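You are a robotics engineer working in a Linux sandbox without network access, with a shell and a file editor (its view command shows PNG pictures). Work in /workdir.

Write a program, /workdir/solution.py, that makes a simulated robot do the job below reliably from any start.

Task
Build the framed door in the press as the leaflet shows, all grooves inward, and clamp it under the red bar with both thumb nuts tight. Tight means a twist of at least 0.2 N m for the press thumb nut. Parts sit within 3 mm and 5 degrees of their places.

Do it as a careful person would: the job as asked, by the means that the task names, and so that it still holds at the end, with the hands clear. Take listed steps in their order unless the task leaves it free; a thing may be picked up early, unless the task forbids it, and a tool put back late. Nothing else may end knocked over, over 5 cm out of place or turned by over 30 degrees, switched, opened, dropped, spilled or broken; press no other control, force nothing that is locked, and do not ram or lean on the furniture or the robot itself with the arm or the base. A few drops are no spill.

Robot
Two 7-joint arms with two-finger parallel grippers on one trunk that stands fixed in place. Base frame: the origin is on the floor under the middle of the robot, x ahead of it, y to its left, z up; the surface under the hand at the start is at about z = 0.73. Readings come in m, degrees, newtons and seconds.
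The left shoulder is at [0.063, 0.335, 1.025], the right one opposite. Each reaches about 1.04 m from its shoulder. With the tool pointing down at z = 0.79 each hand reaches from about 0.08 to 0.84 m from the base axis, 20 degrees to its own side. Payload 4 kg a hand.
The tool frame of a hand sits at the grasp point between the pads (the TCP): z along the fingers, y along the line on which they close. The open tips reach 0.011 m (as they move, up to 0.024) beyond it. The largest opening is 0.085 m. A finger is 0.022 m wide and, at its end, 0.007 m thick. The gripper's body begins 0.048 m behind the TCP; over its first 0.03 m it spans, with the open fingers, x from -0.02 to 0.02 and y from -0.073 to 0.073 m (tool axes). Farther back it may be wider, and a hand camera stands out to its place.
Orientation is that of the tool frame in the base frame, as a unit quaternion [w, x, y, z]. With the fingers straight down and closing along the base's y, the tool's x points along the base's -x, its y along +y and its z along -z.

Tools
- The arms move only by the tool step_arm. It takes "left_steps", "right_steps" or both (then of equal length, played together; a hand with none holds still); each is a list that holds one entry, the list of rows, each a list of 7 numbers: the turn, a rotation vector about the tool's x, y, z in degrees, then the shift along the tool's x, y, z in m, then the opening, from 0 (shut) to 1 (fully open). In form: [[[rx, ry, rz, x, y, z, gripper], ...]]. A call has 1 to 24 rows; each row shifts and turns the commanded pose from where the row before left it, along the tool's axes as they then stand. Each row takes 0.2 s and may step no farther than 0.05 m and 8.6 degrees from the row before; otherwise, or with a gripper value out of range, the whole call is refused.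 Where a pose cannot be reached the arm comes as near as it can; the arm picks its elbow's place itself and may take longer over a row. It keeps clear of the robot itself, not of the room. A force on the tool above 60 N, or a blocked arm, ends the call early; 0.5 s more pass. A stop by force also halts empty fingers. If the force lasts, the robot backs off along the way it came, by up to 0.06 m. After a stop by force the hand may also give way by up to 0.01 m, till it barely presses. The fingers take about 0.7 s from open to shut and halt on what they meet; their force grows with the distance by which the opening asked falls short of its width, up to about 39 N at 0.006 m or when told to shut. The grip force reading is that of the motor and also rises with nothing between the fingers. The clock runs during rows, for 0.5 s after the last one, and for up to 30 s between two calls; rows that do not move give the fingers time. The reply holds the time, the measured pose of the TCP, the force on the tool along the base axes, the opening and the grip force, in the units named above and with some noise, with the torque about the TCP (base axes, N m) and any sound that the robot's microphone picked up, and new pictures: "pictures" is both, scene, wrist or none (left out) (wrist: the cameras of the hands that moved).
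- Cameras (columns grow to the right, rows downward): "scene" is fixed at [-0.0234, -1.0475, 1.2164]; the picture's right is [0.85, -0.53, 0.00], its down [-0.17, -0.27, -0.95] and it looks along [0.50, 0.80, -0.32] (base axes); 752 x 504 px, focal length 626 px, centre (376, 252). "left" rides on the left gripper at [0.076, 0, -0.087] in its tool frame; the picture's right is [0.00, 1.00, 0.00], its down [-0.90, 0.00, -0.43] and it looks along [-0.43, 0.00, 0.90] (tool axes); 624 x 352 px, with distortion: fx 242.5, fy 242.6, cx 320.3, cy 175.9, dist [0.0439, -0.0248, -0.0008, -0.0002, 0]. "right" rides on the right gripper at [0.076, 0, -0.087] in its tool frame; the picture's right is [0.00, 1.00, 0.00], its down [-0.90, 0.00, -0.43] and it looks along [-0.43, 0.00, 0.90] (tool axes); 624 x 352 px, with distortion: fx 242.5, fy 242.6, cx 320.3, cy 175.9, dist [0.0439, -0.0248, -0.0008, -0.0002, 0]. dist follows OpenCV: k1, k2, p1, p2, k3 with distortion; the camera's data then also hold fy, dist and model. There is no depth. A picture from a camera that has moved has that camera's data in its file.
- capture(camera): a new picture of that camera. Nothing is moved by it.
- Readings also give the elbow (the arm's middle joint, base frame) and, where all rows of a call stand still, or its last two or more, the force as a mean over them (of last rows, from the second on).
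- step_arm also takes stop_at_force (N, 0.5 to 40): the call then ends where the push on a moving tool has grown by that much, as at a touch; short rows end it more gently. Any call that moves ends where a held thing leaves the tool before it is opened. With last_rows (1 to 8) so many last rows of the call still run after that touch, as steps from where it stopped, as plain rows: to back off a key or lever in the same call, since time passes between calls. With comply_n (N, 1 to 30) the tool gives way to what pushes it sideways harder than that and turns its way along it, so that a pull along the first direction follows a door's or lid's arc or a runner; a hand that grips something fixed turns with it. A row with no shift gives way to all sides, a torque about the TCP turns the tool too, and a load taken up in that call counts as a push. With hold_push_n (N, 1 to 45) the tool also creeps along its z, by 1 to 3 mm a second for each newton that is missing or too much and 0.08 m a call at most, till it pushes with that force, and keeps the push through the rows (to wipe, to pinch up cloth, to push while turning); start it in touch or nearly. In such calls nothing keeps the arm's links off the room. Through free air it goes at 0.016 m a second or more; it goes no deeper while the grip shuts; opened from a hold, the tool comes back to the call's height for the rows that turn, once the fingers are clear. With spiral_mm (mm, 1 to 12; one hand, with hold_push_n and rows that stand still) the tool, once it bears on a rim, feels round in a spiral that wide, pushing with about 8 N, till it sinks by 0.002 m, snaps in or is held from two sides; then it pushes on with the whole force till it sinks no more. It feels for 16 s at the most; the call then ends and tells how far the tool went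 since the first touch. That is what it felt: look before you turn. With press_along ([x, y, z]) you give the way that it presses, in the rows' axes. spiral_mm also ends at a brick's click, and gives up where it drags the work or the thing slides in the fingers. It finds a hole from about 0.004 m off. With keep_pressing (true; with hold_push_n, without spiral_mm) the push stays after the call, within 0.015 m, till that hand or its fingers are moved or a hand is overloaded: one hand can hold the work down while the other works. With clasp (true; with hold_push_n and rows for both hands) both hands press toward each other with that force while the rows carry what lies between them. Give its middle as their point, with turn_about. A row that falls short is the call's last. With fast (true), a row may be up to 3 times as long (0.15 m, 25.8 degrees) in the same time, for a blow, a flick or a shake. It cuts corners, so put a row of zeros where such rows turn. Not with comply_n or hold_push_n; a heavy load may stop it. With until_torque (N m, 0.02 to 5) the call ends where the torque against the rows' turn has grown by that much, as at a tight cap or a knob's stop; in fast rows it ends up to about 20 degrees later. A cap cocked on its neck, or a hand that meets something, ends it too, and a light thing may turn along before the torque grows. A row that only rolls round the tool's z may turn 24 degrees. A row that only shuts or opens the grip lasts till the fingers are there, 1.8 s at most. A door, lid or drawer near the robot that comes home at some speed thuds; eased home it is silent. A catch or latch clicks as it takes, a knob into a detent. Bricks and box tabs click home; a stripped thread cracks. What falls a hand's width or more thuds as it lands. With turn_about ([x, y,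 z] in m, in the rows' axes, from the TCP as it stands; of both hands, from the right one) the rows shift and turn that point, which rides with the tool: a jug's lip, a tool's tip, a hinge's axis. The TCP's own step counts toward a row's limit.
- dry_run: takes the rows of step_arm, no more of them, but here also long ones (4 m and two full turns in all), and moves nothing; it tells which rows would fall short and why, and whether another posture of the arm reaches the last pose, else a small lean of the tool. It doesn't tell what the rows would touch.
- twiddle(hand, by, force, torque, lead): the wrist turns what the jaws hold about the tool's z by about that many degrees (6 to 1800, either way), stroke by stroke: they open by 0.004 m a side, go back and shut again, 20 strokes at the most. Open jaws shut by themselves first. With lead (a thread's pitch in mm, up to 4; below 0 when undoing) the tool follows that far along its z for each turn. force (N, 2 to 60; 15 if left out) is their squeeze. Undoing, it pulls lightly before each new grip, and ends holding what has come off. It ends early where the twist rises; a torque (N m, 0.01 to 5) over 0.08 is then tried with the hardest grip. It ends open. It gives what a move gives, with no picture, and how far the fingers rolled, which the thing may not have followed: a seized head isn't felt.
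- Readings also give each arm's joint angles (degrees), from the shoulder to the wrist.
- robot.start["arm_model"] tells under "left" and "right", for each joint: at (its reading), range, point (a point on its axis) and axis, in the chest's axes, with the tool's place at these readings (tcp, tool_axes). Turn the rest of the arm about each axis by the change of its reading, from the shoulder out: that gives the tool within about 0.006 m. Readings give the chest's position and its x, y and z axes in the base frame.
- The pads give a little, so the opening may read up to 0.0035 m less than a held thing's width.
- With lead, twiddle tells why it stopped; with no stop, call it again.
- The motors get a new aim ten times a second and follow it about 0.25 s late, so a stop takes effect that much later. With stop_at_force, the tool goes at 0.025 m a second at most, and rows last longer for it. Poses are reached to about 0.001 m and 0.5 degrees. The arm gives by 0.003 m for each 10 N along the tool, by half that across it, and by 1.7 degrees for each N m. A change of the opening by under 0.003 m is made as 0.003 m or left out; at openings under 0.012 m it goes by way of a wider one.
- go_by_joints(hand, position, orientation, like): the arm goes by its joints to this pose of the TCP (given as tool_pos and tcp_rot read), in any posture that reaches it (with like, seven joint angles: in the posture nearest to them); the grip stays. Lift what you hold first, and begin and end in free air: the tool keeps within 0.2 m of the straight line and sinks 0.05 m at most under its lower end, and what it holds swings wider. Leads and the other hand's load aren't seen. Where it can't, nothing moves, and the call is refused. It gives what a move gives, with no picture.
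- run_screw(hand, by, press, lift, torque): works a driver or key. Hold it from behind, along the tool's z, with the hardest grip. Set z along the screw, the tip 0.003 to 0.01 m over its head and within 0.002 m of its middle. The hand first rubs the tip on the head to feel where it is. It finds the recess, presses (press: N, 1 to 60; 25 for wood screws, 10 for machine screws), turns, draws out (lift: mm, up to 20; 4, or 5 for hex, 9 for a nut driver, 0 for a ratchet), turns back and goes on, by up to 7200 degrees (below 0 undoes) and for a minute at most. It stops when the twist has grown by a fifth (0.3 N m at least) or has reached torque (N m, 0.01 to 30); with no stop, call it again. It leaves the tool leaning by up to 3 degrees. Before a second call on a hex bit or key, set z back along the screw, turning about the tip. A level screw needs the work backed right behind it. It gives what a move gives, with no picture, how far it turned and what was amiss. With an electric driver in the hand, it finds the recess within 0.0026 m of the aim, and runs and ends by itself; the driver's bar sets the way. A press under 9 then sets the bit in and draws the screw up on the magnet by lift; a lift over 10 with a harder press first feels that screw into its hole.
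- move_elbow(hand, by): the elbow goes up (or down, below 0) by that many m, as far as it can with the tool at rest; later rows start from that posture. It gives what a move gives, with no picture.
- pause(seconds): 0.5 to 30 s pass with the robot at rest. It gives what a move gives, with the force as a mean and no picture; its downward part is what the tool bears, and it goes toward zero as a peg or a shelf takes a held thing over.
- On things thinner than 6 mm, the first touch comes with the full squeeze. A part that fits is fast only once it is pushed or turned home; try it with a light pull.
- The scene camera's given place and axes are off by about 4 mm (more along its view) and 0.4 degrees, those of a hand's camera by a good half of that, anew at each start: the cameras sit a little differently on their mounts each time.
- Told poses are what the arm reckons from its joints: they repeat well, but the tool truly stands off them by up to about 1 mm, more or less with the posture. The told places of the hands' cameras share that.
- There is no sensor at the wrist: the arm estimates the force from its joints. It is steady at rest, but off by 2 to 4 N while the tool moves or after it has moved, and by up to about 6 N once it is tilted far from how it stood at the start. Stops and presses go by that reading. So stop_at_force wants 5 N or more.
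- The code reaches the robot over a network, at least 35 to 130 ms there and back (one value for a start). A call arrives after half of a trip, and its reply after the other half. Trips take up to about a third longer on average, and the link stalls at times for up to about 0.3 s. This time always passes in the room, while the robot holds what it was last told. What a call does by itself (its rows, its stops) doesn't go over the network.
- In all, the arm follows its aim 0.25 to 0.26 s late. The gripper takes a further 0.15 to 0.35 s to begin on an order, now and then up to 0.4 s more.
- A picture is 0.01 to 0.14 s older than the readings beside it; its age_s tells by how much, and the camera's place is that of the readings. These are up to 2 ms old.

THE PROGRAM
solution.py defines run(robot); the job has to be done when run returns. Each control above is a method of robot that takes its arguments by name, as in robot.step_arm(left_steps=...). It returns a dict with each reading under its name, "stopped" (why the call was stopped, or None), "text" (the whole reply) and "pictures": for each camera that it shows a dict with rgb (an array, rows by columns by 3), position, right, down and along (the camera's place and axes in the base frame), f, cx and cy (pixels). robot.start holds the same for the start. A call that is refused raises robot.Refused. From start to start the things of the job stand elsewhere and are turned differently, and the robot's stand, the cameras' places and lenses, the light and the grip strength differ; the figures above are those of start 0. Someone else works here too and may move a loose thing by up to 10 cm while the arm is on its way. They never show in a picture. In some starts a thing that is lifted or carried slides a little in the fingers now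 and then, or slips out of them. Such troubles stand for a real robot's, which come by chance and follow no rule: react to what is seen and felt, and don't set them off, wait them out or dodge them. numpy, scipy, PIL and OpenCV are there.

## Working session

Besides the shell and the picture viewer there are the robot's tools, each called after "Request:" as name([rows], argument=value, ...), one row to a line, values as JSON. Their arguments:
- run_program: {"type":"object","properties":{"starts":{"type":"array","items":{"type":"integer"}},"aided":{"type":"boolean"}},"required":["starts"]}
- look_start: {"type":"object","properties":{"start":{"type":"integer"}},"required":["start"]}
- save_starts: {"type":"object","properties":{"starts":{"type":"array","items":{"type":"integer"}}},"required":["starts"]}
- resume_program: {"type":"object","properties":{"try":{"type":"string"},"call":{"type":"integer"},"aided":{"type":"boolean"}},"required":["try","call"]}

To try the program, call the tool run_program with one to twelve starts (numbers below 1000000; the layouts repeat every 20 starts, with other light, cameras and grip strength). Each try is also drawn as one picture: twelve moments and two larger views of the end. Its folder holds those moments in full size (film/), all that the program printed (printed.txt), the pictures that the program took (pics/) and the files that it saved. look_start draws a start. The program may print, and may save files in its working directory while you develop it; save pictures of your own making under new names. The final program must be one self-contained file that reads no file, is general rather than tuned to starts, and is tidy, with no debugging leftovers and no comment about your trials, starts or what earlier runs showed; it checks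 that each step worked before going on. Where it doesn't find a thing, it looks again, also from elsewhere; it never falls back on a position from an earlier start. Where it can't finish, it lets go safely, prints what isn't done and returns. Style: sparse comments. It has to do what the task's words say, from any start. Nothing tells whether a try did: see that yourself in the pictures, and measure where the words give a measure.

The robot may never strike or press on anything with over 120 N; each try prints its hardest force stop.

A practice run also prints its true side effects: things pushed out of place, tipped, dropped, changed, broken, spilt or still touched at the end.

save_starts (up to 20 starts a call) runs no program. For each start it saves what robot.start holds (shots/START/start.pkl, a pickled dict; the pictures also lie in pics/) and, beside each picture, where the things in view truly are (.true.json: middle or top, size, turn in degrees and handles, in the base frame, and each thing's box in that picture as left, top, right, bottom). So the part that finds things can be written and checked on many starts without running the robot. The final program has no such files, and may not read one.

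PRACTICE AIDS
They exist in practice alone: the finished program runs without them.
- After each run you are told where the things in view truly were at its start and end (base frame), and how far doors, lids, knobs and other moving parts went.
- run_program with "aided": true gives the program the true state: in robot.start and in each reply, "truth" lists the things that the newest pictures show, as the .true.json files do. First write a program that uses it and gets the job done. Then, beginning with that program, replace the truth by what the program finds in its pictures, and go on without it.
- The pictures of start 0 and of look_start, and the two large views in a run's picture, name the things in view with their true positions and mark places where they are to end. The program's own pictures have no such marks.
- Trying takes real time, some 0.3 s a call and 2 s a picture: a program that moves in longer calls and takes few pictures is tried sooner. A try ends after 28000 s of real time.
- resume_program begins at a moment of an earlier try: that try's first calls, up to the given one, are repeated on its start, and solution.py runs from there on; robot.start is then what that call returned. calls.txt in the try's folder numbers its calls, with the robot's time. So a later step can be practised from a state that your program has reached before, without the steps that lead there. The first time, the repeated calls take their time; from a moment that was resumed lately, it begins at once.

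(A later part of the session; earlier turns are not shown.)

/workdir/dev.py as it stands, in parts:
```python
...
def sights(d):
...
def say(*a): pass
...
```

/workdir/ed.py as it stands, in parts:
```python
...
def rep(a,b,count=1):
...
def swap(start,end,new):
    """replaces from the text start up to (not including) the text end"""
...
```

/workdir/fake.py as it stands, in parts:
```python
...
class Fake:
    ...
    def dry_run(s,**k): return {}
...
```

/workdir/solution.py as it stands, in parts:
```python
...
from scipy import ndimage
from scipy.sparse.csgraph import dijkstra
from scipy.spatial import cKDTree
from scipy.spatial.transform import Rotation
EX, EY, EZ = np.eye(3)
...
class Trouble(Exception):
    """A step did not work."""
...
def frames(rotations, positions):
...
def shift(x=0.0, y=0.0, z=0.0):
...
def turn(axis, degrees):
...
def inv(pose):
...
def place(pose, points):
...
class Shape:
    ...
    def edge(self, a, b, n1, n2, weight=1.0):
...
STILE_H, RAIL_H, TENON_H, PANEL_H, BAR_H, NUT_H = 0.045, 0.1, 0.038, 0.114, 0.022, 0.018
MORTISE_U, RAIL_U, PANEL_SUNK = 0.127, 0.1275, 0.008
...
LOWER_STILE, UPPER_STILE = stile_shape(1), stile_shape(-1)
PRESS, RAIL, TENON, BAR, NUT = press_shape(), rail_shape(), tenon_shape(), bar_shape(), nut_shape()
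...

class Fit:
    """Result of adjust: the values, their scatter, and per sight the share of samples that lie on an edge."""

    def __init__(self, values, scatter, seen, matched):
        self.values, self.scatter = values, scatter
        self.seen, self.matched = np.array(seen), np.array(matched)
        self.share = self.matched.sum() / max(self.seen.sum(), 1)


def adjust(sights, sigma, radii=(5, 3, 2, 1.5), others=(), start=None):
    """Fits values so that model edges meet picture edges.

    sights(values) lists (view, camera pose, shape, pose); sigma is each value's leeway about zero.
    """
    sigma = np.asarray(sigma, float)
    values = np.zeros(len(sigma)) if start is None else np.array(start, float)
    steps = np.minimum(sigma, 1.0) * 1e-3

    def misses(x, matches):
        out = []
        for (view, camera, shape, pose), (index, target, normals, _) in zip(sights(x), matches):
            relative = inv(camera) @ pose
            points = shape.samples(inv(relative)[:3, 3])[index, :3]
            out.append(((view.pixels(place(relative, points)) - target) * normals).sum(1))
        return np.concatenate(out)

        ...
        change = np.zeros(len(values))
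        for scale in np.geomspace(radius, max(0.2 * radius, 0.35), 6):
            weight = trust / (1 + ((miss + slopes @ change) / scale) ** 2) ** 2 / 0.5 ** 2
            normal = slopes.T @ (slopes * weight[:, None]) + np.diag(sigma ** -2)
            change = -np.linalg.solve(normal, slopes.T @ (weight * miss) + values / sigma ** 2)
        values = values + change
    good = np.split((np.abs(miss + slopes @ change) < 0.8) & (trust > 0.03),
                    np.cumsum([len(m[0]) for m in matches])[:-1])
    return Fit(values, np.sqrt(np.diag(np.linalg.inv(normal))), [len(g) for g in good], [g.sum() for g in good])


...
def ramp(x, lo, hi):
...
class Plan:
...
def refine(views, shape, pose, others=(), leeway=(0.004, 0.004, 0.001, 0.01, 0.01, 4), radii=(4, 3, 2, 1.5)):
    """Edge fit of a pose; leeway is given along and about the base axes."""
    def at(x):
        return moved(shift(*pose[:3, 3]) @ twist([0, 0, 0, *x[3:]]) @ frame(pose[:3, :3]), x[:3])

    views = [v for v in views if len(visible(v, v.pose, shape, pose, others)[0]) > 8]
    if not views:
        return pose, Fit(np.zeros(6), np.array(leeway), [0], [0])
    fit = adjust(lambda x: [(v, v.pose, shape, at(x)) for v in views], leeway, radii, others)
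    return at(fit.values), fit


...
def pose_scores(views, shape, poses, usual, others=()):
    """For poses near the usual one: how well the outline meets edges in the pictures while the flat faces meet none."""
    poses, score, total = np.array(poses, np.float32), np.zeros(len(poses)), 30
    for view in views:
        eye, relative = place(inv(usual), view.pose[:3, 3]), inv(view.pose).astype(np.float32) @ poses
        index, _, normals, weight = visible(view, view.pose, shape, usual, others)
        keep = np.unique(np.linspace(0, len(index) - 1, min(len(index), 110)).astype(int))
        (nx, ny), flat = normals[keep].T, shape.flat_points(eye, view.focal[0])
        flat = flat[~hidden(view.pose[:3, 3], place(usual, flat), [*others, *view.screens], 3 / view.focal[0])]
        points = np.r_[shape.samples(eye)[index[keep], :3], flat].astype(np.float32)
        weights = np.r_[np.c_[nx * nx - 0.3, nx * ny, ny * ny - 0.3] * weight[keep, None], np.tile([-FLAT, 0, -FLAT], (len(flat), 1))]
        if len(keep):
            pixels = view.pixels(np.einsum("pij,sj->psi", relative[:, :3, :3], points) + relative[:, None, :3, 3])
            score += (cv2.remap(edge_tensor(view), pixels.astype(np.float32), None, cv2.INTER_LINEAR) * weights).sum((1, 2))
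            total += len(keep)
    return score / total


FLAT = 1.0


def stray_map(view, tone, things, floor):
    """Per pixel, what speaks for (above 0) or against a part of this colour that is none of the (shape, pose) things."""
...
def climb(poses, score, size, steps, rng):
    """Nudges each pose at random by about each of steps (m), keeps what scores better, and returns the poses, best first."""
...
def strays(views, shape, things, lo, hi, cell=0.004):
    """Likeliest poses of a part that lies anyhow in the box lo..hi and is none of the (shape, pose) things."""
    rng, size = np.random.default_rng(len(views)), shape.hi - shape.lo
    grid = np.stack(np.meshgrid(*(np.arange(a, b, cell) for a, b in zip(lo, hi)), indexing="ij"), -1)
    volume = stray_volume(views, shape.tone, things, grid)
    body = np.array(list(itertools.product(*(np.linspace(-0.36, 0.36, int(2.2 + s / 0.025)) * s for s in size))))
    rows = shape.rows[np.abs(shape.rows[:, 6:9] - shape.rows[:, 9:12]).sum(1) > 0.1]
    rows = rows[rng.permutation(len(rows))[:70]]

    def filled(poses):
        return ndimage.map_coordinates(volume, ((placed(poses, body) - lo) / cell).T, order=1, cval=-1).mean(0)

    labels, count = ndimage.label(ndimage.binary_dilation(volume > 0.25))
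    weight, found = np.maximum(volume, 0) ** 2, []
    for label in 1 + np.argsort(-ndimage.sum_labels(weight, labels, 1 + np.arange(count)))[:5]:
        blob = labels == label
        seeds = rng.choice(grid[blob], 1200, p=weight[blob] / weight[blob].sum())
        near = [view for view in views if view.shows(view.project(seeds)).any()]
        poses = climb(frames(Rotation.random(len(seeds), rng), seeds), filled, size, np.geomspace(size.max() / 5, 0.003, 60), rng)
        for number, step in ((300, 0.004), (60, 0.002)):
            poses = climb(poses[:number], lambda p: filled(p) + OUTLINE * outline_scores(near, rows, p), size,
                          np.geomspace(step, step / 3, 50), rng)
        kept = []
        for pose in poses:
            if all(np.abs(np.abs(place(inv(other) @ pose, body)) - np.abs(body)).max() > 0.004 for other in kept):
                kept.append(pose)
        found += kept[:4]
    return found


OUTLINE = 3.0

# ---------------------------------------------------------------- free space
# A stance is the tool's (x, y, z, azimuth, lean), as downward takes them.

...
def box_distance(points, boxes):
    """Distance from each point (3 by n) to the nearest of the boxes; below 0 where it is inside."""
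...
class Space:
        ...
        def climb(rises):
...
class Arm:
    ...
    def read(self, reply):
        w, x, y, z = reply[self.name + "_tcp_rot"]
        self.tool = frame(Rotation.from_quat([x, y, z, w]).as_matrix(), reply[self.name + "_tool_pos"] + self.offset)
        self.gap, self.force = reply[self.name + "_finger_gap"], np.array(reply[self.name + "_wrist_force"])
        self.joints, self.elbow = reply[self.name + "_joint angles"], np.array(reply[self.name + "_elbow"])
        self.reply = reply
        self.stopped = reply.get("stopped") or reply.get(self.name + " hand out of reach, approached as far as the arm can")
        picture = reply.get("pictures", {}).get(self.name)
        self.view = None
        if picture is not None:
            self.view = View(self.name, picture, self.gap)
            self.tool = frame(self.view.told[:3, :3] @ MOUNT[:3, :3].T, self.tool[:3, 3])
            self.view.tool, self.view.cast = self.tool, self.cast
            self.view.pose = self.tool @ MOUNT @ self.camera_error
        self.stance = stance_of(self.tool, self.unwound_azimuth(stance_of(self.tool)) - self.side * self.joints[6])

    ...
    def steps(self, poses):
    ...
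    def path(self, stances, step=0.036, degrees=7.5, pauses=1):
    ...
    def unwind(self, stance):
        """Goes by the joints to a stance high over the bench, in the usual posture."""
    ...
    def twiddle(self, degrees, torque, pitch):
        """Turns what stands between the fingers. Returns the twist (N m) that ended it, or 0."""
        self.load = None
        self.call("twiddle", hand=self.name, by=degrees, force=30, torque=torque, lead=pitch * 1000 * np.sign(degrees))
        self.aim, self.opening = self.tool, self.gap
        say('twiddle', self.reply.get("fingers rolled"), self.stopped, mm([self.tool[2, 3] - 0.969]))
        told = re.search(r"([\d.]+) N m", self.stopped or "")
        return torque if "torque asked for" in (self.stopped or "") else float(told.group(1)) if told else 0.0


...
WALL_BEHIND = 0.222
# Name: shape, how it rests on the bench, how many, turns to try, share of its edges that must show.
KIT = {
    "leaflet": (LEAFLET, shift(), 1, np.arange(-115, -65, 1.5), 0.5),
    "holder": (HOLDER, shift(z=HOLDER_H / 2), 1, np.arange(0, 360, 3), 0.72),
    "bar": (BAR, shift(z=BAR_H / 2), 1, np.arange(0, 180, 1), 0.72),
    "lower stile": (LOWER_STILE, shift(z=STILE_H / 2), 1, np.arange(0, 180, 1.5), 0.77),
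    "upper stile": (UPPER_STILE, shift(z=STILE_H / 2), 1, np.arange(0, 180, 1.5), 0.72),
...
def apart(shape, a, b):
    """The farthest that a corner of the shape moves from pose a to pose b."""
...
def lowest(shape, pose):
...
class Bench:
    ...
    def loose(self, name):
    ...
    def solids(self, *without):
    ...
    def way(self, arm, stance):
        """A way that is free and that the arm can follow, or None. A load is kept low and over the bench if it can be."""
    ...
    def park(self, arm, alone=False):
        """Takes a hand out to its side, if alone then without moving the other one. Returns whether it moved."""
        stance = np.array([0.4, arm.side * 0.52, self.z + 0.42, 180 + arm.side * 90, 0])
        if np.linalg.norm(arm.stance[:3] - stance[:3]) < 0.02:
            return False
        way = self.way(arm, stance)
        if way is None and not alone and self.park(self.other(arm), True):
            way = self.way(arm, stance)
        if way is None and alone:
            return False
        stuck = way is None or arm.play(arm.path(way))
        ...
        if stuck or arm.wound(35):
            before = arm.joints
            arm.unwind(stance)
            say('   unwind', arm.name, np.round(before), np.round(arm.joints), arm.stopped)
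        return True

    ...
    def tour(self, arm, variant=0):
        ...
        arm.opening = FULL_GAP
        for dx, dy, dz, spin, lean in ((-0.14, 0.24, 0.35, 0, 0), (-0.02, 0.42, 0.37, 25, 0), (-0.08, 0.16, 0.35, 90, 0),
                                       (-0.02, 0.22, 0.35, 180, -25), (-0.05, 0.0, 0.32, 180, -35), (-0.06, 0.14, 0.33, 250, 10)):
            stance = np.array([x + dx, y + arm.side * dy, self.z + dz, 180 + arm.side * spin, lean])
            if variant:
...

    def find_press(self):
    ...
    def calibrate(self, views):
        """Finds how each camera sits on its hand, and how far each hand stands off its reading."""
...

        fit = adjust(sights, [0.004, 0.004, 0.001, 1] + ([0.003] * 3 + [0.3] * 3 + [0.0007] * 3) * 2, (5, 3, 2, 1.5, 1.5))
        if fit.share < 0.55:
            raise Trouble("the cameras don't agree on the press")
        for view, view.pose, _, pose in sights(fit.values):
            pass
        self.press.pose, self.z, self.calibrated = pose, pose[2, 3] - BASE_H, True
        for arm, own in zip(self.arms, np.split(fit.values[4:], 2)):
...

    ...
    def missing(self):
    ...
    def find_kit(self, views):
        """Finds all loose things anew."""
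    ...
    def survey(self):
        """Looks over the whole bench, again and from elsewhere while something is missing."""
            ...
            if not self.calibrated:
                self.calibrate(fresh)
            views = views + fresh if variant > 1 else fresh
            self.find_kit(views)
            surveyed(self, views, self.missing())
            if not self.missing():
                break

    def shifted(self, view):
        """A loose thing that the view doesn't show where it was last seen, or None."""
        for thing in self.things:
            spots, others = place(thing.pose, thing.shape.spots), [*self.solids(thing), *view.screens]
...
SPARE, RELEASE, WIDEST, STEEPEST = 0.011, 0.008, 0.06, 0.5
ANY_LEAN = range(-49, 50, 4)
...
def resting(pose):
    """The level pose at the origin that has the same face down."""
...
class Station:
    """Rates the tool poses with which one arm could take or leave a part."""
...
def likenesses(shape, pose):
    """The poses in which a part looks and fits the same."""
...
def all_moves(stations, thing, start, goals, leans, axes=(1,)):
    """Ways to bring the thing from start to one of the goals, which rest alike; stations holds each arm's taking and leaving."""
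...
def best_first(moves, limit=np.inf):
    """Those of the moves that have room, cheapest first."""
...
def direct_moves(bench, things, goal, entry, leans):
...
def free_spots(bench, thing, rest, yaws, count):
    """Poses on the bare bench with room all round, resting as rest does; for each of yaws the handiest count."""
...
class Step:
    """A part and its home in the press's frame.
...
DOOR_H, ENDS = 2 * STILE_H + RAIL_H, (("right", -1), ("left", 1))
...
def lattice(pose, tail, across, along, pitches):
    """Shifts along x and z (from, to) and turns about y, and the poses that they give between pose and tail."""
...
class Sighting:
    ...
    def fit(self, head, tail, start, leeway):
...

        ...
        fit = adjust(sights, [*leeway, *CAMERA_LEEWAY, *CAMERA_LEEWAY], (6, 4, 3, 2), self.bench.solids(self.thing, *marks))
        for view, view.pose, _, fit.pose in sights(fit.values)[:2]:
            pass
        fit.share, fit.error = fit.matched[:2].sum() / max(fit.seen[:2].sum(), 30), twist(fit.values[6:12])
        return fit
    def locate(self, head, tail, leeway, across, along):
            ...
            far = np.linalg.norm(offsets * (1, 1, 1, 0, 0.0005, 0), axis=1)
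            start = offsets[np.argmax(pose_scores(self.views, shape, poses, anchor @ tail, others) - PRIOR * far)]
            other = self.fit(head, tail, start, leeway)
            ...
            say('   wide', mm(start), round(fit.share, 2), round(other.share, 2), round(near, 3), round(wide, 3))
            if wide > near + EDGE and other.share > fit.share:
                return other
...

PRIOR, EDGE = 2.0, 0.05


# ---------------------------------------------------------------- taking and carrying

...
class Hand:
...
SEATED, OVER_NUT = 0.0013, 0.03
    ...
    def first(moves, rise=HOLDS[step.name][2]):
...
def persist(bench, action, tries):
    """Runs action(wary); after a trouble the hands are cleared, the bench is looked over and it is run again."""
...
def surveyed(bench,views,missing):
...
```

```bash
cd /workdir && cat src/k_job.py
```

```text
# ---------------------------------------------------------------- the job

PITCH, TORQUE, TIGHT = 0.00125, 0.34, 0.26
SEATED, OVER_NUT = 0.0013, 0.03


def can_carry(bench, move, rise):
    """Whether there is a free way from the lifted part to over its goal."""
    arm, name = move.arm, move.thing.name
    start, goal = (arm.unwound(stance_of(pose @ inv(move.grip))) for pose in (move.start, move.goal))
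    space = bench.space(arm, move.width, move.thing, move.grip, rises=())
    return space.route(raised(start, HOLDS[name][2]), arm.over(goal, rise), 0, bench.front()) is not None


def drag(bench, thing):
    """Draws a part that no hand can take away from its neighbours, under the shut finger tips."""
    points, up = place(thing.pose, thing.skin), up_axis(thing.pose)
    middle = points[np.linalg.norm(points - thing.pose[:3, 3], axis=1) < 0.045]

    def room(points):
        edge = np.min((WALL_BEHIND + 0.02, 0.72) - np.abs(points - bench.press.pose[:3, 3])[:, :2])
        return min(edge, 0.03, *(box_distance(place(inv(pose), points).T, np.array(shape.boxes)).min() for shape, pose in bench.solids(thing)))

    def gain(way):
        passing = min(room(points[::2] + s * way) for s in np.linspace(0.1, 1, 10)) - min(room(points), 0)
        remote = max(thing.pose[0, 3] + way[0] - bench.press.pose[0, 3], 0)
        return (max(room(middle + way), 0) / 0.03) ** 3 + 200 * min(passing, 0) - 0.4 * np.linalg.norm(way) - 3 * remote

    point = thing.pose[:3, 3] + EZ * thing.shape.hi[up] / abs(thing.pose[2, up])
    ways = [max((length * turn(EZ, angle)[:3, 0] for angle in range(0, 360, 5)), key=gain) for length in (0.03, 0.06, 0.12, 0.2, 0.28)]
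    for way in sorted(ways, key=gain, reverse=True):
        arm, tool = pressing_pose(bench, thing, point, 0.04, range(0, 360, 30), way)
        if arm:
            break
    else:
        raise Trouble("no hand gets at the %s" % thing.name)
    say('== drag', thing.name, arm.name, way.round(3), stance_of(tool).round(2))
    bench.park(bench.other(arm))
    arm.opening = 0.0
    bench.go(arm, raised(arm.unwound(stance_of(tool)), 0.04))
    arm.line(moved(tool, -0.006 * EZ), 0.004, stop_at_force=6, touching=True)
    say('   ', arm.force.round(), arm.stopped, mm(arm.tool[:3, 3] - tool[:3, 3]))
    arm.line(moved(arm.aim, -0.007 * EZ), 0.003, touching=True)
    say('   ', arm.force.round())
    arm.line(moved(arm.aim, way), 0.004, stop_at_force=25, touching=True)
    say('   ', arm.force.round(), arm.stopped, mm(arm.tool[:3, 3] - tool[:3, 3]))
    thing.pose = moved(thing.pose, (arm.tool - tool)[:3, 3] * (1, 1, 0))
    arm.line(moved(arm.aim, 0.04 * EZ), 0.008)


def choose(bench, step, wary):
    """The best way to bring a part home. One that has fallen, or that no hand can bring, is first set down elsewhere."""
    def first(moves, rise=HOLDS[step.name][2]):
        return next((move for move in moves if can_carry(bench, move, rise)), None)

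    goal = bench.press.pose @ step.home
    for _ in range(7):
        things = bench.loose(step.name)
        if not things:
            raise Changed("no %s is to be seen" % step.name)
        standing = [t for t in things if upright(t.pose)]
        low = [t for t in things if t.handled and t.pose[2, 3] - lowest(t.shape, t.pose) < 0.04]
        move = first(move for thing in things if thing not in standing for move in rightings(bench, thing, thing.pose))
        if standing and not move:
            move = first(itertools.islice(direct_moves(bench, standing, goal, step.entry, step.leans), 12), step.entry + 0.012)
            if move:
                return move
            move = first(detours(bench, standing, goal, step.entry, step.leans))
        if move:
            hand = Hand(bench, move)
            say('== aside', step.label, move.arm.name, hand.stance_for(move.start).round(2), hand.stance_for(move.goal).round(2), move.goal[2, :3].round(), round(move.cost, 2))
            hand.take(wary)
            hand.set_down(move.goal)
        elif low:
            drag(bench, low[0])
        else:
            break
        if not move or not upright(move.start):
            bench.survey()
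    raise Trouble("no hand can bring the %s" % step.label)


def inspect(bench, arm, step, thing, goal):
    """Looks at a part that was let go in the press, and returns how high its ends stand over their places."""
    helper = bench.other(arm)
    if np.linalg.norm(helper.tool[:3, 3] - goal[:3, 3]) > 0.4:
        bench.watch(helper, thing, moved(goal, 0.01 * EZ))
    sighting = Sighting(bench, arm, thing)
    high = max(thing.pose[2, 3] - goal[2, 3], 0) * (step.name != "lower stile")
    fit = sighting.locate(lambda tool: moved(goal, high * EZ), np.eye(4), [0.001, 0.001, 0.003, 1, 2, 1],
                          (-0.0028, 0.0028), (-high, min(step.entry, 0.04) - high))
    looked("checked", bench, arm, thing, sighting.views, fit, goal)
    off = untwist(inv(goal) @ fit.pose)
    if fit.share < 0.4 or np.hypot(*off[:2]) > 0.007 + 0.2 * abs(off[2]):
        raise Changed("the %s is not in its place" % step.label)
    thing.pose = fit.pose
    return end_heights(thing.shape, fit.pose, goal)


def press_down(bench, thing, goal, heights):
    """Presses on the thing with shut fingers, toward its higher end. Returns the arm and whether it felt the thing home."""
    shape, long = thing.shape, thing.shape.hi[0] > 0.05
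    tipped = np.clip((heights[1] - heights[0]) / 0.004, -1, 1) * long
    high = heights.mean() + abs(tipped * (heights[1] - heights[0])) * 0.4
    point = place(goal, (tipped * min(0.8 * shape.hi[0], MORTISE_U), 0, shape.hi[2]))
    arm, tool = pressing_pose(bench, thing, point, high + 0.02)
    if arm is None:
        raise Trouble("no hand can press on the %s" % thing.name)
    if np.linalg.norm(arm.tool[:3, 3] - point) > 0.15:
        bench.park(bench.other(arm))
    arm.opening = 0.0
    bench.go(arm, raised(arm.unwound(stance_of(tool)), high + 0.02))
    arm.line(moved(tool, (high + 0.003) * EZ), 0.005)
    firm, left = arm.push(tool[2, 3], 54), arm.tool[2, 3] - tool[2, 3]
    say('pressed', arm.name, firm, mm([high, left]))
    thing.pose = moved(goal, max(left, 0) * EZ)
    arm.line(moved(tool, (max(left, 0) + 0.03) * EZ), 0.008)
    return arm, firm and abs(left) < SEATED and not long


def settle(bench, arm, step, thing, goal):
    """Presses a part that was let go till it is seen or felt to be home."""
    heights = inspect(bench, arm, step, thing, goal)
    for _ in range(4):
        if heights.max() < SEATED:
            break
        if heights.max() > step.entry - step.bite / 2:
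            raise Changed("the %s has not gone in" % step.label)
        arm, home = press_down(bench, thing, goal, heights)
        if home:
            return
        heights, before = inspect(bench, arm, step, thing, goal), heights
        if before.max() - 0.0006 < heights.max() < 0.0025:
            break
    if heights.max() > 0.0025:
        raise Trouble("the %s stays %.0f mm too high" % (step.label, heights.max() * 1000))


def tighten(bench, arm, goal):
    """Turns the nut that stands between the fingers till it has twice been felt to be tight, and draws the hand away."""
    bench.park(bench.other(arm))
    tight = 0
    for _ in range(14):
        tight += arm.twiddle(1800, TORQUE, PITCH) > TIGHT
        arm.opening = 2 * NUT.hi[0] + SPARE
        if tight == 2:
            break
        arm.line(nut_grip(arm, goal, 0.003), 0.008)
    arm.line(nut_grip(arm, goal, OVER_NUT), 0.008)
    if tight < 2:
        raise Changed("the nut turns without getting tight")


def nut_grip(arm, goal, rise):
    """The tool pose, rolled as the hand now is, that takes the nut at goal."""
    height = NUT.hi[2] - HOLDS["nut"][0][0] + tip_reach(2 * NUT.hi[0]) + rise
    return downward(goal[:3, 3] + height * EZ, arm.stance[3])


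def retighten(bench, thing):
    """Takes hold of a nut on its stud and tightens it. Returns the arm."""
    goal = thing.pose
    stations = [(Station(bench, arm, thing, OVER_NUT, SPARE),) * 2 for arm in bench.arms]
    for move in best_first(all_moves(stations, thing, goal, likenesses(NUT, goal), [0])):
        arm = move.arm
        bench.park(bench.other(arm))
        arm.opening = move.width + SPARE
        bench.go(arm, raised(arm.unwound(stance_of(move.start @ inv(move.grip))), OVER_NUT))
        if arm.line(nut_grip(arm, goal, 0.001), 0.006, stop_at_force=10):
            raise Trouble("the fingers met something at the nut")
        tighten(bench, arm, goal)
        return arm
    raise Trouble("no hand reaches the nut")


def fit_part(bench, step, wary):
    goal = bench.press.pose @ step.home
    inside = [(t, pose) for t in bench.loose(step.name) for pose in likenesses(t.shape, goal)
              if np.linalg.norm((t.pose - goal)[:2, 3]) < 0.005 and apart(t.shape, t.pose, pose) < step.entry - step.bite / 2]
    if inside:
        thing, goal = min(inside, key=lambda found: apart(found[0].shape, found[0].pose, found[1]))
        arm = retighten(bench, thing) if step.name == "nut" else bench.arms[int(goal[1, 3] < 0)]
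        if step.name != "nut":
            bench.watch(arm, thing, thing.pose)
    else:
        move = choose(bench, step, wary)
        hand, arm, thing, goal = Hand(bench, move), move.arm, move.thing, move.goal
        say('==', step.label, arm.name, hand.stance_for(goal)[3:].round())
        hand.take(wary)
        hand.bring(step.entry)
        hand.insert(step)
        if step.name == "nut":
            thing.pose, arm.load = hand.part(), None
            tighten(bench, arm, goal)
            thing.pose = goal
        else:
            hand.release()
    if step.name != "nut":
        settle(bench, arm, step, thing, goal)
    elif inspect(bench, arm, step, thing, goal).mean() > 0.0025:
        raise Trouble("the %s is tight but not down on the bar" % step.label)
    thing.pose, thing.fixed = goal, True


def clear_hands(bench):
    """Puts back what a hand holds and takes both hands out to their sides."""
    for arm in bench.arms:
        hand = arm.load
        try:
            if hand:
                hand.put_back()
        except Trouble as trouble:
            print(trouble)
            if arm.load:
                hand.lower(moved(hand.part(), -0.3 * EZ), 0, 6)
                hand.release()
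    for arm in sorted(bench.arms, key=lambda a: a.tool[2, 3]):
        bench.park(arm)


def persist(bench, action, tries):
    """Runs action(wary); after a trouble the hands are cleared, the bench is looked over and it is run again."""
    wary = True
    for attempt in range(tries):
        try:
            if attempt:
                clear_hands(bench)
                bench.survey()
            return action(wary)
        except Trouble as trouble:
            print(trouble)
            say('TROUBLE', len(LOG) - 1, trouble)
            wary = not isinstance(trouble, Changed)
    raise Trouble("it was tried %d times" % tries)


def run(robot):
    bench, left = Bench(robot), [step.label for step in STEPS] + ["last tightening"]
    try:
        bench.find_press()
        bench.survey()
        for step in STEPS:
            checkpoint(STEPS.index(step), bench)
            persist(bench, lambda wary: fit_part(bench, step, wary), 6)
            left.pop(0)
        first_nut = min((t for t in bench.things if t.name == "nut"), key=lambda t: t.pose[1, 3])
        persist(bench, lambda wary: retighten(bench, first_nut), 3)
        left.pop(0)
    except Trouble as trouble:
        print("Giving up: %s." % trouble)
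    try:
        clear_hands(bench)
    except Trouble as trouble:
        print("The hands are not clear: %s." % trouble)
    print("Not done: %s." % ", ".join(left) if left else "The door is built and clamped.")
```

```bash
cd /workdir && cat ed.py && cat > unused.py <<'EOF'
import ast,sys,re,collections
src=open(sys.argv[1]).read(); tree=ast.parse(src)
words=collections.Counter()
for n in ast.walk(tree):
    if isinstance(n,ast.Name) and isinstance(n.ctx,ast.Load): words[n.id]+=1
    if isinstance(n,ast.Attribute) and isinstance(n.ctx,ast.Load): words['.'+n.attr]+=1
    if isinstance(n,ast.Constant) and isinstance(n.value,str): words['.'+n.value]+=1
for n in tree.body:
    names=[]
    if isinstance(n,(ast.FunctionDef,ast.ClassDef)): names=[n.name]
    if isinstance(n,ast.Assign): names=[x.id for t in n.targets for x in ast.walk(t) if isinstance(x,ast.Name)]
    if isinstance(n,(ast.Import,ast.ImportFrom)): names=[a.asname or a.name for a in n.names]
    for k in names:
        if not words[k]: print('unused',k)
    if isinstance(n,ast.ClassDef):
        for m in n.body:
            if isinstance(m,ast.FunctionDef) and not m.name.startswith('__') and not words['.'+m.name]: print('unused method',n.name,m.name)
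for n in ast.walk(tree):
    if isinstance(n,ast.Attribute) and isinstance(n.ctx,ast.Store) and not words['.'+n.attr]: print('unused attr',n.attr,n.lineno)
    if isinstance(n,ast.FunctionDef):
        loads={x.id for x in ast.walk(n) if isinstance(x,ast.Name) and isinstance(x.ctx,ast.Load)}
        for x in ast.walk(n):
            if isinstance(x,ast.Name) and isinstance(x.ctx,ast.Store) and x.id not in loads and x.id!='_': print('unused local',n.name,x.id,x.lineno)
        for a in n.args.args:
            if a.arg not in loads and a.arg not in('self','_'): print('unused arg',n.name,a.arg)
import builtins
defined={x.id for x in ast.walk(tree) if isinstance(x,ast.Name) and isinstance(x.ctx,ast.Store)}|{x.name for x in ast.walk(tree) if isinstance(x,(ast.FunctionDef,ast.ClassDef,ast.ExceptHandler))}|{x.arg for x in ast.walk(tree) if isinstance(x,ast.arg)}|{a.asname or a.name for x in ast.walk(tree) if isinstance(x,(ast.Import,ast.ImportFrom)) for a in x.names}|set(dir(builtins))
print('undefined',[k for k in words if k[0]!='.' and k not in defined])
L=src.splitlines(); print(len(L),'lines; >130:',sum(len(l)>130 for l in L),'>120:',sum(len(l)>120 for l in L),'max',max(map(len,L)))
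EOF
cat > final.py <<'EOF'
import glob,re
out=[]
for f in sorted(glob.glob('/workdir/src/*.py')):
    lines=[l for l in open(f).read().splitlines() if not re.match(r'\s*(say|note|trace|looked|surveyed|checkpoint)\(',l)]
    out.append('\n'.join(lines).strip('\n'))
open('/workdir/solution.py','w').write('\n\n\n'.join(out)+'\n')
EOF
python final.py && python unused.py solution.py
```

```text
import glob,sys
def rep(a,b,count=1):
    hits=[f for f in glob.glob('/workdir/src/*.py') if a in open(f).read()]
    assert len(hits)==1 and (count==0 or open(hits[0]).read().count(a)==count),(hits,a[:80])
    s=open(hits[0]).read(); open(hits[0],'w').write(s.replace(a,b))
def swap(start,end,new):
    """replaces from the text start up to (not including) the text end"""
    hits=[f for f in glob.glob('/workdir/src/*.py') if start in open(f).read()]
    assert len(hits)==1,(hits,start)
    s=open(hits[0]).read(); assert s.count(start)==1,start; i=s.index(start); j=len(s) if end is None else s.index(end,i+len(start))
    open(hits[0],'w').write(s[:i]+new+s[j:])
unused dijkstra
unused run
unused local park before 1276
unused attr reply 960
unused attr scatter 450
undefined []
2174 lines; >130: 13 >120: 70 max 147
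```

```bash
cd /workdir && cat > e2.py <<'EOF'
from ed import *
rep("from scipy.sparse.csgraph import dijkstra\n","")
rep("\n\nFLAT = 1.0\n","")
rep("""        weights = np.r_[np.c_[nx * nx - 0.3, nx * ny, ny * ny - 0.3] * weight[keep, None], np.tile([-FLAT, 0, -FLAT], (len(flat), 1))]
""","""        weights = np.r_[np.c_[nx * nx - 0.3, nx * ny, ny * ny - 0.3] * weight[keep, None], np.tile([-1, 0, -1], (len(flat), 1))]
""")
rep("\n\nOUTLINE = 3.0\n","")
rep("filled(p) + OUTLINE * outline_scores","filled(p) + 3 * outline_scores")
rep("\n\nPRIOR, EDGE = 2.0, 0.05\n","")
rep("others) - PRIOR * far)]","others) - 2 * far)]")
rep("wide > near + EDGE and","wide > near + 0.05 and")
swap('class Fit:','def adjust','''class Fit:
    """Result of adjust: the values, and per sight how many samples show and how many of them lie on an edge."""

    def __init__(self, values, seen, matched):
        self.values, self.seen, self.matched = values, np.array(seen), np.array(matched)
        self.share = self.matched.sum() / max(self.seen.sum(), 1)


''')
rep("radii=(5, 3, 2, 1.5), others=(), start=None):","radii, others=()):")
rep("    values = np.zeros(len(sigma)) if start is None else np.array(start, float)\n    steps = np.minimum(sigma, 1.0) * 1e-3\n","    values, steps = np.zeros(len(sigma)), np.minimum(sigma, 1.0) * 1e-3\n")
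rep("Fit(values, np.sqrt(np.diag(np.linalg.inv(normal))), [len","Fit(values, [len")
rep("Fit(np.zeros(6), np.array(leeway), [0], [0])","Fit(np.zeros(6), [0], [0])")
rep("        self.reply = reply\n","")
rep("""say('twiddle', self.reply.get("fingers rolled"), self.stopped,""","say('twiddle', self.stopped,")
rep("""            before = arm.joints
            arm.unwind(stance)
            say('   unwind', arm.name, np.round(before), np.round(arm.joints), arm.stopped)
""","""            say('   unwind', arm.name, np.round(arm.joints))
            arm.unwind(stance)
""")
rep("""        if fit.share < 0.55:
            raise Trouble("the cameras don't agree on the press")
        for view, view.pose, _, pose in sights(fit.values):
            pass
""","""        if fit.share < 0.55:
            return
        for view, camera, _, pose in sights(fit.values):
            view.pose = camera
""")
rep("""                self.calibrate(fresh)
            views = views + fresh if variant > 1 else fresh
            self.find_kit(views)
            surveyed(self, views, self.missing())
            if not self.missing():
                break
""","""                self.calibrate(fresh)
            if self.calibrated:
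                views = views + fresh if variant > 1 else fresh
                self.find_kit(views)
                surveyed(self, views, self.missing())
            if not self.missing():
                break
        if not self.calibrated:
            raise Trouble("the cameras don't agree on the press")
""")
rep("""        for view, view.pose, _, fit.pose in sights(fit.values)[:2]:
            pass
""","""        for view, camera, _, pose in sights(fit.values)[:2]:
            view.pose, fit.pose = camera, pose
""")
rep("""        bench.find_press()
        bench.survey()
""","""        bench.find_press()
        persist(bench, lambda wary: bench.survey(), 2)
""")
rep("""            return action(wary)
        except Trouble as trouble:""","""            return action(wary)
        except FAULTS as trouble:""")
rep("""    except Trouble as trouble:
        print("Giving up""","""    except FAULTS as trouble:
        print("Giving up""")
rep("""    except Trouble as trouble:
        print("The hands""","""    except FAULTS as trouble:
        print("The hands""")
rep("SEATED, OVER_NUT = 0.0013, 0.03\n","SEATED, OVER_NUT = 0.0013, 0.03\nFAULTS = (Trouble, ValueError, IndexError)\n")
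EOF
python e2.py && python final.py && python unused.py solution.py; awk 'length>125{print FILENAME":"FNR": "$0}' src/*.py | grep -v "say(" ; grep -n "scatter\|\.reply" t*.py x*.py dev.py fake.py | head
```

```text
unused run
undefined []
2164 lines; >130: 12 >120: 70 max 147
src/b1_shapes.py:75:         return np.array(list(itertools.product(np.linspace(-1, 1, 5) * half[0], [np.sign(eye[1]) * self.hi[1]], np.linspace(-1, 1, 16) * half[2])))
src/d_search.py:29:             "wood": lambda: ramp(red, 0.09, 0.16) * ramp(red, 0.68, 0.58) * ramp(yellow, 0.58, 0.48) * ramp(yellow, -0.04, 0.02),
src/d_search.py:34:             "white": lambda: ramp(red, 0.01, 0.05) * ramp(red, 0.22, 0.16) * ramp(yellow, 0.08, 0.03) * ramp(yellow, -0.2, -0.14),
src/d_search.py:146:         view.tones["edges"] = cv2.GaussianBlur(tensor * ramp(np.sqrt(power), 2, 12) / power * view.clear[..., None], (0, 0), 0.9)
src/d_search.py:160:         weights = np.r_[np.c_[nx * nx - 0.3, nx * ny, ny * ny - 0.3] * weight[keep, None], np.tile([-1, 0, -1], (len(flat), 1))]
src/d_stray.py:86:         poses = climb(frames(Rotation.random(len(seeds), rng), seeds), filled, size, np.geomspace(size.max() / 5, 0.003, 60), rng)
src/f_arm.py:144:             return self.robot.dry_run(**self.steps(self.path(stances, 0.2, 35, 0)[:24])).get(self.name + " hand would fall short")
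src/f_arm.py:171:         """Whether the wrist is turned over, or the upper arm rolled by more than so much from the posture with the elbow up."""
src/g_bench.py:62:         return self.name not in ("holder", "stand") and box_distance(place(inv(self.pose), [point]).T, np.array(self.shape.boxes))[0] < -0.002
src/g_bench.py:167:         for side, slope, distance, skew in itertools.product(range(-30, 91, 15), (58, 48, 38), (0.18, 0.23, 0.29, 0.36, 0.44), (0, -25, 25)):
src/g_bench.py:189:                                        (-0.02, 0.22, 0.35, 180, -25), (-0.05, 0.0, 0.32, 180, -35), (-0.06, 0.14, 0.33, 250, 10)):
src/g_bench.py:260:             if count and clear and thing.pose[2, 3] > self.z + rest[2, 3] - 0.0025 and not any(map(thing.overlaps, self.things)):
src/g_bench.py:267:         poses = poses + strays(views, shape, self.solids(), np.array([x - 0.26, y - 0.72, self.z]), (x + WALL_BEHIND, y + 0.72, self.z + 0.26))
src/g_bench.py:298:         self.lost = [t for name in KIT for t in [t for t in before if t.name == name and t.handled][:self.missing().count(name)]]
src/h_plan.py:35:     """Ways to hold a thing that rests so, across that axis and within lever of its middle: (cost, pose in the tool frame)."""
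src/h_plan.py:111:     """Ways to bring the thing from start to one of the goals, which rest alike; stations holds each arm's taking and leaving."""
src/h_plan.py:147:     """The arm and tool pose that put the lowest edge of the shut finger tips on a point of the thing and are free along way."""
src/h_plan.py:168:         room = np.minimum(others.query(foot, distance_upper_bound=0.07)[0].min(1), WALL_BEHIND + 0.015 - np.abs(foot[..., 0] - x).max(1))
src/h_plan.py:184:         for spot in free_spots(bench, thing, shift(), [0] if shape is NUT else range(0, 360 if shape is RAIL else 180, 45), 6):
src/h_plan.py:187:             move = onward and next(best_first(all_moves(first, thing, thing.pose, likenesses(shape, spot), ANY_LEAN[::2], (0, 1)), limit), None)
src/h_plan.py:197:     stations = [(Station(bench, arm, thing, rise, SPARE, lowest(shape, start)), Station(bench, arm, thing, rise, RELEASE, bench.z))
src/h_plan.py:200:     for kind, rests in enumerate(([shift(), turn(EX, 180)][:1 + either_way], [turn(EY, -90), turn(EY, 90)], [resting(start)])[:kinds]):
src/i_steps.py:25:     Step("upper stile", "upper stile", 0, DOOR_H - STILE_H / 2, TENON_H / 2, guided=True, ledge=PANEL_H - PANEL_SUNK - RAIL_H),
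src/j_hands.py:40:         """Fits the part at head(tool) @ offset @ tail; unless it clearly is about there, a wide range of offsets is searched."""
src/j_hands.py:44:             offsets, poses = lattice(anchor, tail, across, along, np.linspace(-18, 18, 2 * int(np.linalg.norm(shape.hi) * 200) + 7))
src/j_hands.py:110:         pose, fit = refine([arm.view], self.shape, thing.pose, bench.solids(thing), (0.002, 0.002, 0.0003, 0.01, 0.01, 2), (6, 4, 3, 2))
src/k_job.py:25:         return min(edge, 0.03, *(box_distance(place(inv(pose), points).T, np.array(shape.boxes)).min() for shape, pose in bench.solids(thing)))
src/k_job.py:33:     ways = [max((length * turn(EZ, angle)[:3, 0] for angle in range(0, 360, 5)), key=gain) for length in (0.03, 0.06, 0.12, 0.2, 0.28)]
src/k_job.py:68:             move = first(itertools.islice(direct_moves(bench, standing, goal, step.entry, step.leans), 12), step.entry + 0.012)
src/k_job.py:182:               if np.linalg.norm((t.pose - goal)[:2, 3]) < 0.005 and apart(t.shape, t.pose, pose) < step.entry - step.bite / 2]
t13.py:6:    q,f=refine([v],sh,p,(),(.002,.002,lz,.01,.01,2),(6,4,3,2)); print(q[:3,3],f.scatter*1e3)
t13.py:7:q,f=refine([v],PRESS,s['things'][0][2],[(a,b) for _,a,b,_ in s['things'][1:]],(.002,.002,.002,.01,.01,2),(6,4,3,2)); print('press',q[:3,3],f.scatter*1e3)
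t9.py:20:print((fit.scatter*k).round(2), (fit.matched/np.maximum(fit.seen,1)).round(2))
x3.py:2:    a=Arm(robot.r,'right'); P=lambda t: say(t,a.stance.round(4),a.aim[:3,3].round(4),round(np.linalg.norm(place(a.tool,-WRIST*EZ)-a.shoulder),4),[v for q,v in a.reply.items() if 'reach' in q],a.stopped,np.round(a.joints))
x3.py:6:    say(a.reply['text'][-900:])
x6.py:8:        say('### in',h.enter(step,aim,1),[(t['centre'],t['tilt']) for t in h.arm.reply.get('truth',[]) if 'nut' in t['name'] and t['centre'][2]>.9])
```

```bash
cd /workdir && cat > e2.py <<'EOF'
from ed import *
rep("""        return np.array(list(itertools.product(np.linspace(-1, 1, 5) * half[0], [np.sign(eye[1]) * self.hi[1]], np.linspace(-1, 1, 16) * half[2])))
""","""        xs, zs = np.linspace(-1, 1, 5) * half[0], np.linspace(-1, 1, 16) * half[2]
        return np.array(list(itertools.product(xs, [np.sign(eye[1]) * self.hi[1]], zs)))
""")
rep("""            "wood": lambda: ramp(red, 0.09, 0.16) * ramp(red, 0.68, 0.58) * ramp(yellow, 0.58, 0.48) * ramp(yellow, -0.04, 0.02),
""","""            "wood": lambda: (ramp(red, 0.09, 0.16) * ramp(red, 0.68, 0.58)
                             * ramp(yellow, 0.58, 0.48) * ramp(yellow, -0.04, 0.02)),
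""")
rep("""            "white": lambda: ramp(red, 0.01, 0.05) * ramp(red, 0.22, 0.16) * ramp(yellow, 0.08, 0.03) * ramp(yellow, -0.2, -0.14),
""","""            "white": lambda: (ramp(red, 0.01, 0.05) * ramp(red, 0.22, 0.16)
                              * ramp(yellow, 0.08, 0.03) * ramp(yellow, -0.2, -0.14)),
""")
rep("""        view.tones["edges"] = cv2.GaussianBlur(tensor * ramp(np.sqrt(power), 2, 12) / power * view.clear[..., None], (0, 0), 0.9)
""","""        tensor = tensor * ramp(np.sqrt(power), 2, 12) / power * view.clear[..., None]
        view.tones["edges"] = cv2.GaussianBlur(tensor, (0, 0), 0.9)
""")
rep("""        weights = np.r_[np.c_[nx * nx - 0.3, nx * ny, ny * ny - 0.3] * weight[keep, None], np.tile([-1, 0, -1], (len(flat), 1))]
""","""        weights = np.r_[np.c_[nx * nx - 0.3, nx * ny, ny * ny - 0.3] * weight[keep, None],
                        np.tile([-1, 0, -1], (len(flat), 1))]
""")
rep("""        poses = climb(frames(Rotation.random(len(seeds), rng), seeds), filled, size, np.geomspace(size.max() / 5, 0.003, 60), rng)
""","""        poses = frames(Rotation.random(len(seeds), rng), seeds)
        poses = climb(poses, filled, size, np.geomspace(size.max() / 5, 0.003, 60), rng)
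""")
rep("""        try:
            return self.robot.dry_run(**self.steps(self.path(stances, 0.2, 35, 0)[:24])).get(self.name + " hand would fall short")
""","""        steps = self.steps(self.path(stances, 0.2, 35, 0)[:24])
        try:
            return self.robot.dry_run(**steps).get(self.name + " hand would fall short")
""")
rep("or the upper arm rolled by more than so much from the posture with the elbow up.","or the upper arm rolled by more than so much from elbow up.")
rep("""        return self.name not in ("holder", "stand") and box_distance(place(inv(self.pose), [point]).T, np.array(self.shape.boxes))[0] < -0.002
""","""        depth = -box_distance(place(inv(self.pose), [point]).T, np.array(self.shape.boxes))[0]
        return self.name not in ("holder", "stand") and depth > 0.002
""")
rep("""        for side, slope, distance, skew in itertools.product(range(-30, 91, 15), (58, 48, 38), (0.18, 0.23, 0.29, 0.36, 0.44), (0, -25, 25)):
""","""        for side, slope, distance, skew in itertools.product(range(-30, 91, 15), (58, 48, 38),
                                                             (0.18, 0.23, 0.29, 0.36, 0.44), (0, -25, 25)):
""")
rep("""        for dx, dy, dz, spin, lean in ((-0.14, 0.24, 0.35, 0, 0), (-0.02, 0.42, 0.37, 25, 0), (-0.08, 0.16, 0.35, 90, 0),
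                                       (-0.02, 0.22, 0.35, 180, -25), (-0.05, 0.0, 0.32, 180, -35), (-0.06, 0.14, 0.33, 250, 10)):
""","""        for dx, dy, dz, spin, lean in TOUR:
""")
rep("""# Name: shape, how it rests on the bench""","""# Viewpoints: ahead of the press, out to the arm's side, over the bench, then the hand's spin and lean.
TOUR = ((-0.14, 0.24, 0.35, 0, 0), (-0.02, 0.42, 0.37, 25, 0), (-0.08, 0.16, 0.35, 90, 0),
        (-0.02, 0.22, 0.35, 180, -25), (-0.05, 0.0, 0.32, 180, -35), (-0.06, 0.14, 0.33, 250, 10))
# Name: shape, how it rests on the bench""")
rep("""            if count and clear and thing.pose[2, 3] > self.z + rest[2, 3] - 0.0025 and not any(map(thing.overlaps, self.things)):
""","""            sunk = thing.pose[2, 3] < self.z + rest[2, 3] - 0.0025
            if count and clear and not sunk and not any(map(thing.overlaps, self.things)):
""")
rep("""        poses = poses + strays(views, shape, self.solids(), np.array([x - 0.26, y - 0.72, self.z]), (x + WALL_BEHIND, y + 0.72, self.z + 0.26))
""","""        lo, hi = np.array([(x - 0.26, y - 0.72, self.z), (x + WALL_BEHIND, y + 0.72, self.z + 0.26)])
        poses = poses + strays(views, shape, self.solids(), lo, hi)
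""")
rep("""        self.lost = [t for name in KIT for t in [t for t in before if t.name == name and t.handled][:self.missing().count(name)]]
""","""        self.lost = []
        for name in KIT:
            self.lost += [t for t in before if t.name == name and t.handled][:self.missing().count(name)]
""")
rep("Ways to hold a thing that rests so, across that axis and within lever of its middle: (cost, pose in the tool frame).","Ways to hold a thing that rests so, across that axis and within lever of its middle: (cost, pose in the tool).")
rep("Ways to bring the thing from start to one of the goals, which rest alike; stations holds each arm's taking and leaving.","Ways to bring the thing from start to goals that rest alike; stations holds each arm's taking and leaving.")
rep("The arm and tool pose that put the lowest edge of the shut finger tips on a point of the thing and are free along way.","The arm and tool pose that put the shut finger tips' lowest edge on a point of the thing, with room along way.")
rep("""        room = np.minimum(others.query(foot, distance_upper_bound=0.07)[0].min(1), WALL_BEHIND + 0.015 - np.abs(foot[..., 0] - x).max(1))
""","""        edge = WALL_BEHIND + 0.015 - np.abs(foot[..., 0] - x).max(1)
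        room = np.minimum(others.query(foot, distance_upper_bound=0.07)[0].min(1), edge)
""")
rep("""        for spot in free_spots(bench, thing, shift(), [0] if shape is NUT else range(0, 360 if shape is RAIL else 180, 45), 6):
""","""        yaws = [0] if shape is NUT else range(0, 360 if shape is RAIL else 180, 45)
        for spot in free_spots(bench, thing, shift(), yaws, 6):
""")
rep("""            move = onward and next(best_first(all_moves(first, thing, thing.pose, likenesses(shape, spot), ANY_LEAN[::2], (0, 1)), limit), None)
""","""            moves = all_moves(first, thing, thing.pose, likenesses(shape, spot), ANY_LEAN[::2], (0, 1)) if onward else []
            move = next(best_first(moves, limit), None)
""")
rep("""    stations = [(Station(bench, arm, thing, rise, SPARE, lowest(shape, start)), Station(bench, arm, thing, rise, RELEASE, bench.z))
                for arm in bench.arms]
    either_way = shape not in (NUT, LOWER_STILE, UPPER_STILE)
    for kind, rests in enumerate(([shift(), turn(EX, 180)][:1 + either_way], [turn(EY, -90), turn(EY, 90)], [resting(start)])[:kinds]):
""","""    stations = [(Station(bench, arm, thing, rise, SPARE, lowest(shape, start)),
                 Station(bench, arm, thing, rise, RELEASE, bench.z)) for arm in bench.arms]
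    standing = [shift()] if shape in (NUT, LOWER_STILE, UPPER_STILE) else [shift(), turn(EX, 180)]
    for kind, rests in enumerate((standing, [turn(EY, -90), turn(EY, 90)], [resting(start)])[:kinds]):
""")
rep("""    Step("upper stile", "upper stile", 0, DOOR_H - STILE_H / 2, TENON_H / 2, guided=True, ledge=PANEL_H - PANEL_SUNK - RAIL_H),
""","""    Step("upper stile", "upper stile", 0, DOOR_H - STILE_H / 2, TENON_H / 2, guided=True,
         ledge=PANEL_H - PANEL_SUNK - RAIL_H),
""")
rep("Fits the part at head(tool) @ offset @ tail; unless it clearly is about there, a wide range of offsets is searched.","Fits the part at head(tool) @ offset @ tail; if the fit is not clear, a wide range of offsets is searched.")
rep("""            offsets, poses = lattice(anchor, tail, across, along, np.linspace(-18, 18, 2 * int(np.linalg.norm(shape.hi) * 200) + 7))
""","""            pitches = np.linspace(-18, 18, 2 * int(np.linalg.norm(shape.hi) * 200) + 7)
            offsets, poses = lattice(anchor, tail, across, along, pitches)
""")
rep("""        pose, fit = refine([arm.view], self.shape, thing.pose, bench.solids(thing), (0.002, 0.002, 0.0003, 0.01, 0.01, 2), (6, 4, 3, 2))
""","""        leeway = (0.002, 0.002, 0.0003, 0.01, 0.01, 2)
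        pose, fit = refine([arm.view], self.shape, thing.pose, bench.solids(thing), leeway, (6, 4, 3, 2))
""")
rep("""        return min(edge, 0.03, *(box_distance(place(inv(pose), points).T, np.array(shape.boxes)).min() for shape, pose in bench.solids(thing)))
""","""        gaps = (box_distance(place(inv(pose), points).T, np.array(shape.boxes)).min() for shape, pose in bench.solids(thing))
        return min(edge, 0.03, *gaps)
""")
rep("""    ways = [max((length * turn(EZ, angle)[:3, 0] for angle in range(0, 360, 5)), key=gain) for length in (0.03, 0.06, 0.12, 0.2, 0.28)]
""","""    headings = [turn(EZ, angle)[:3, 0] for angle in range(0, 360, 5)]
    ways = [max((length * heading for heading in headings), key=gain) for length in (0.03, 0.06, 0.12, 0.2, 0.28)]
""")
rep("""            move = first(itertools.islice(direct_moves(bench, standing, goal, step.entry, step.leans), 12), step.entry + 0.012)
""","""            direct = direct_moves(bench, standing, goal, step.entry, step.leans)
            move = first(itertools.islice(direct, 12), step.entry + 0.012)
""")
rep("""    inside = [(t, pose) for t in bench.loose(step.name) for pose in likenesses(t.shape, goal)
              if np.linalg.norm((t.pose - goal)[:2, 3]) < 0.005 and apart(t.shape, t.pose, pose) < step.entry - step.bite / 2]
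""","""    over = [t for t in bench.loose(step.name) if np.linalg.norm((t.pose - goal)[:2, 3]) < 0.005]
    inside = [(t, pose) for t in over for pose in likenesses(t.shape, goal)
              if apart(t.shape, t.pose, pose) < step.entry - step.bite / 2]
""")
EOF
python e2.py && python final.py && python unused.py solution.py && grep -n "say\|note\|LOG\|open(\|pickle" solution.py; cp solution.py final_029.py; cp -r src src_bak6
```

```text
unused run
undefined []
2189 lines; >130: 0 >120: 41 max 125
```

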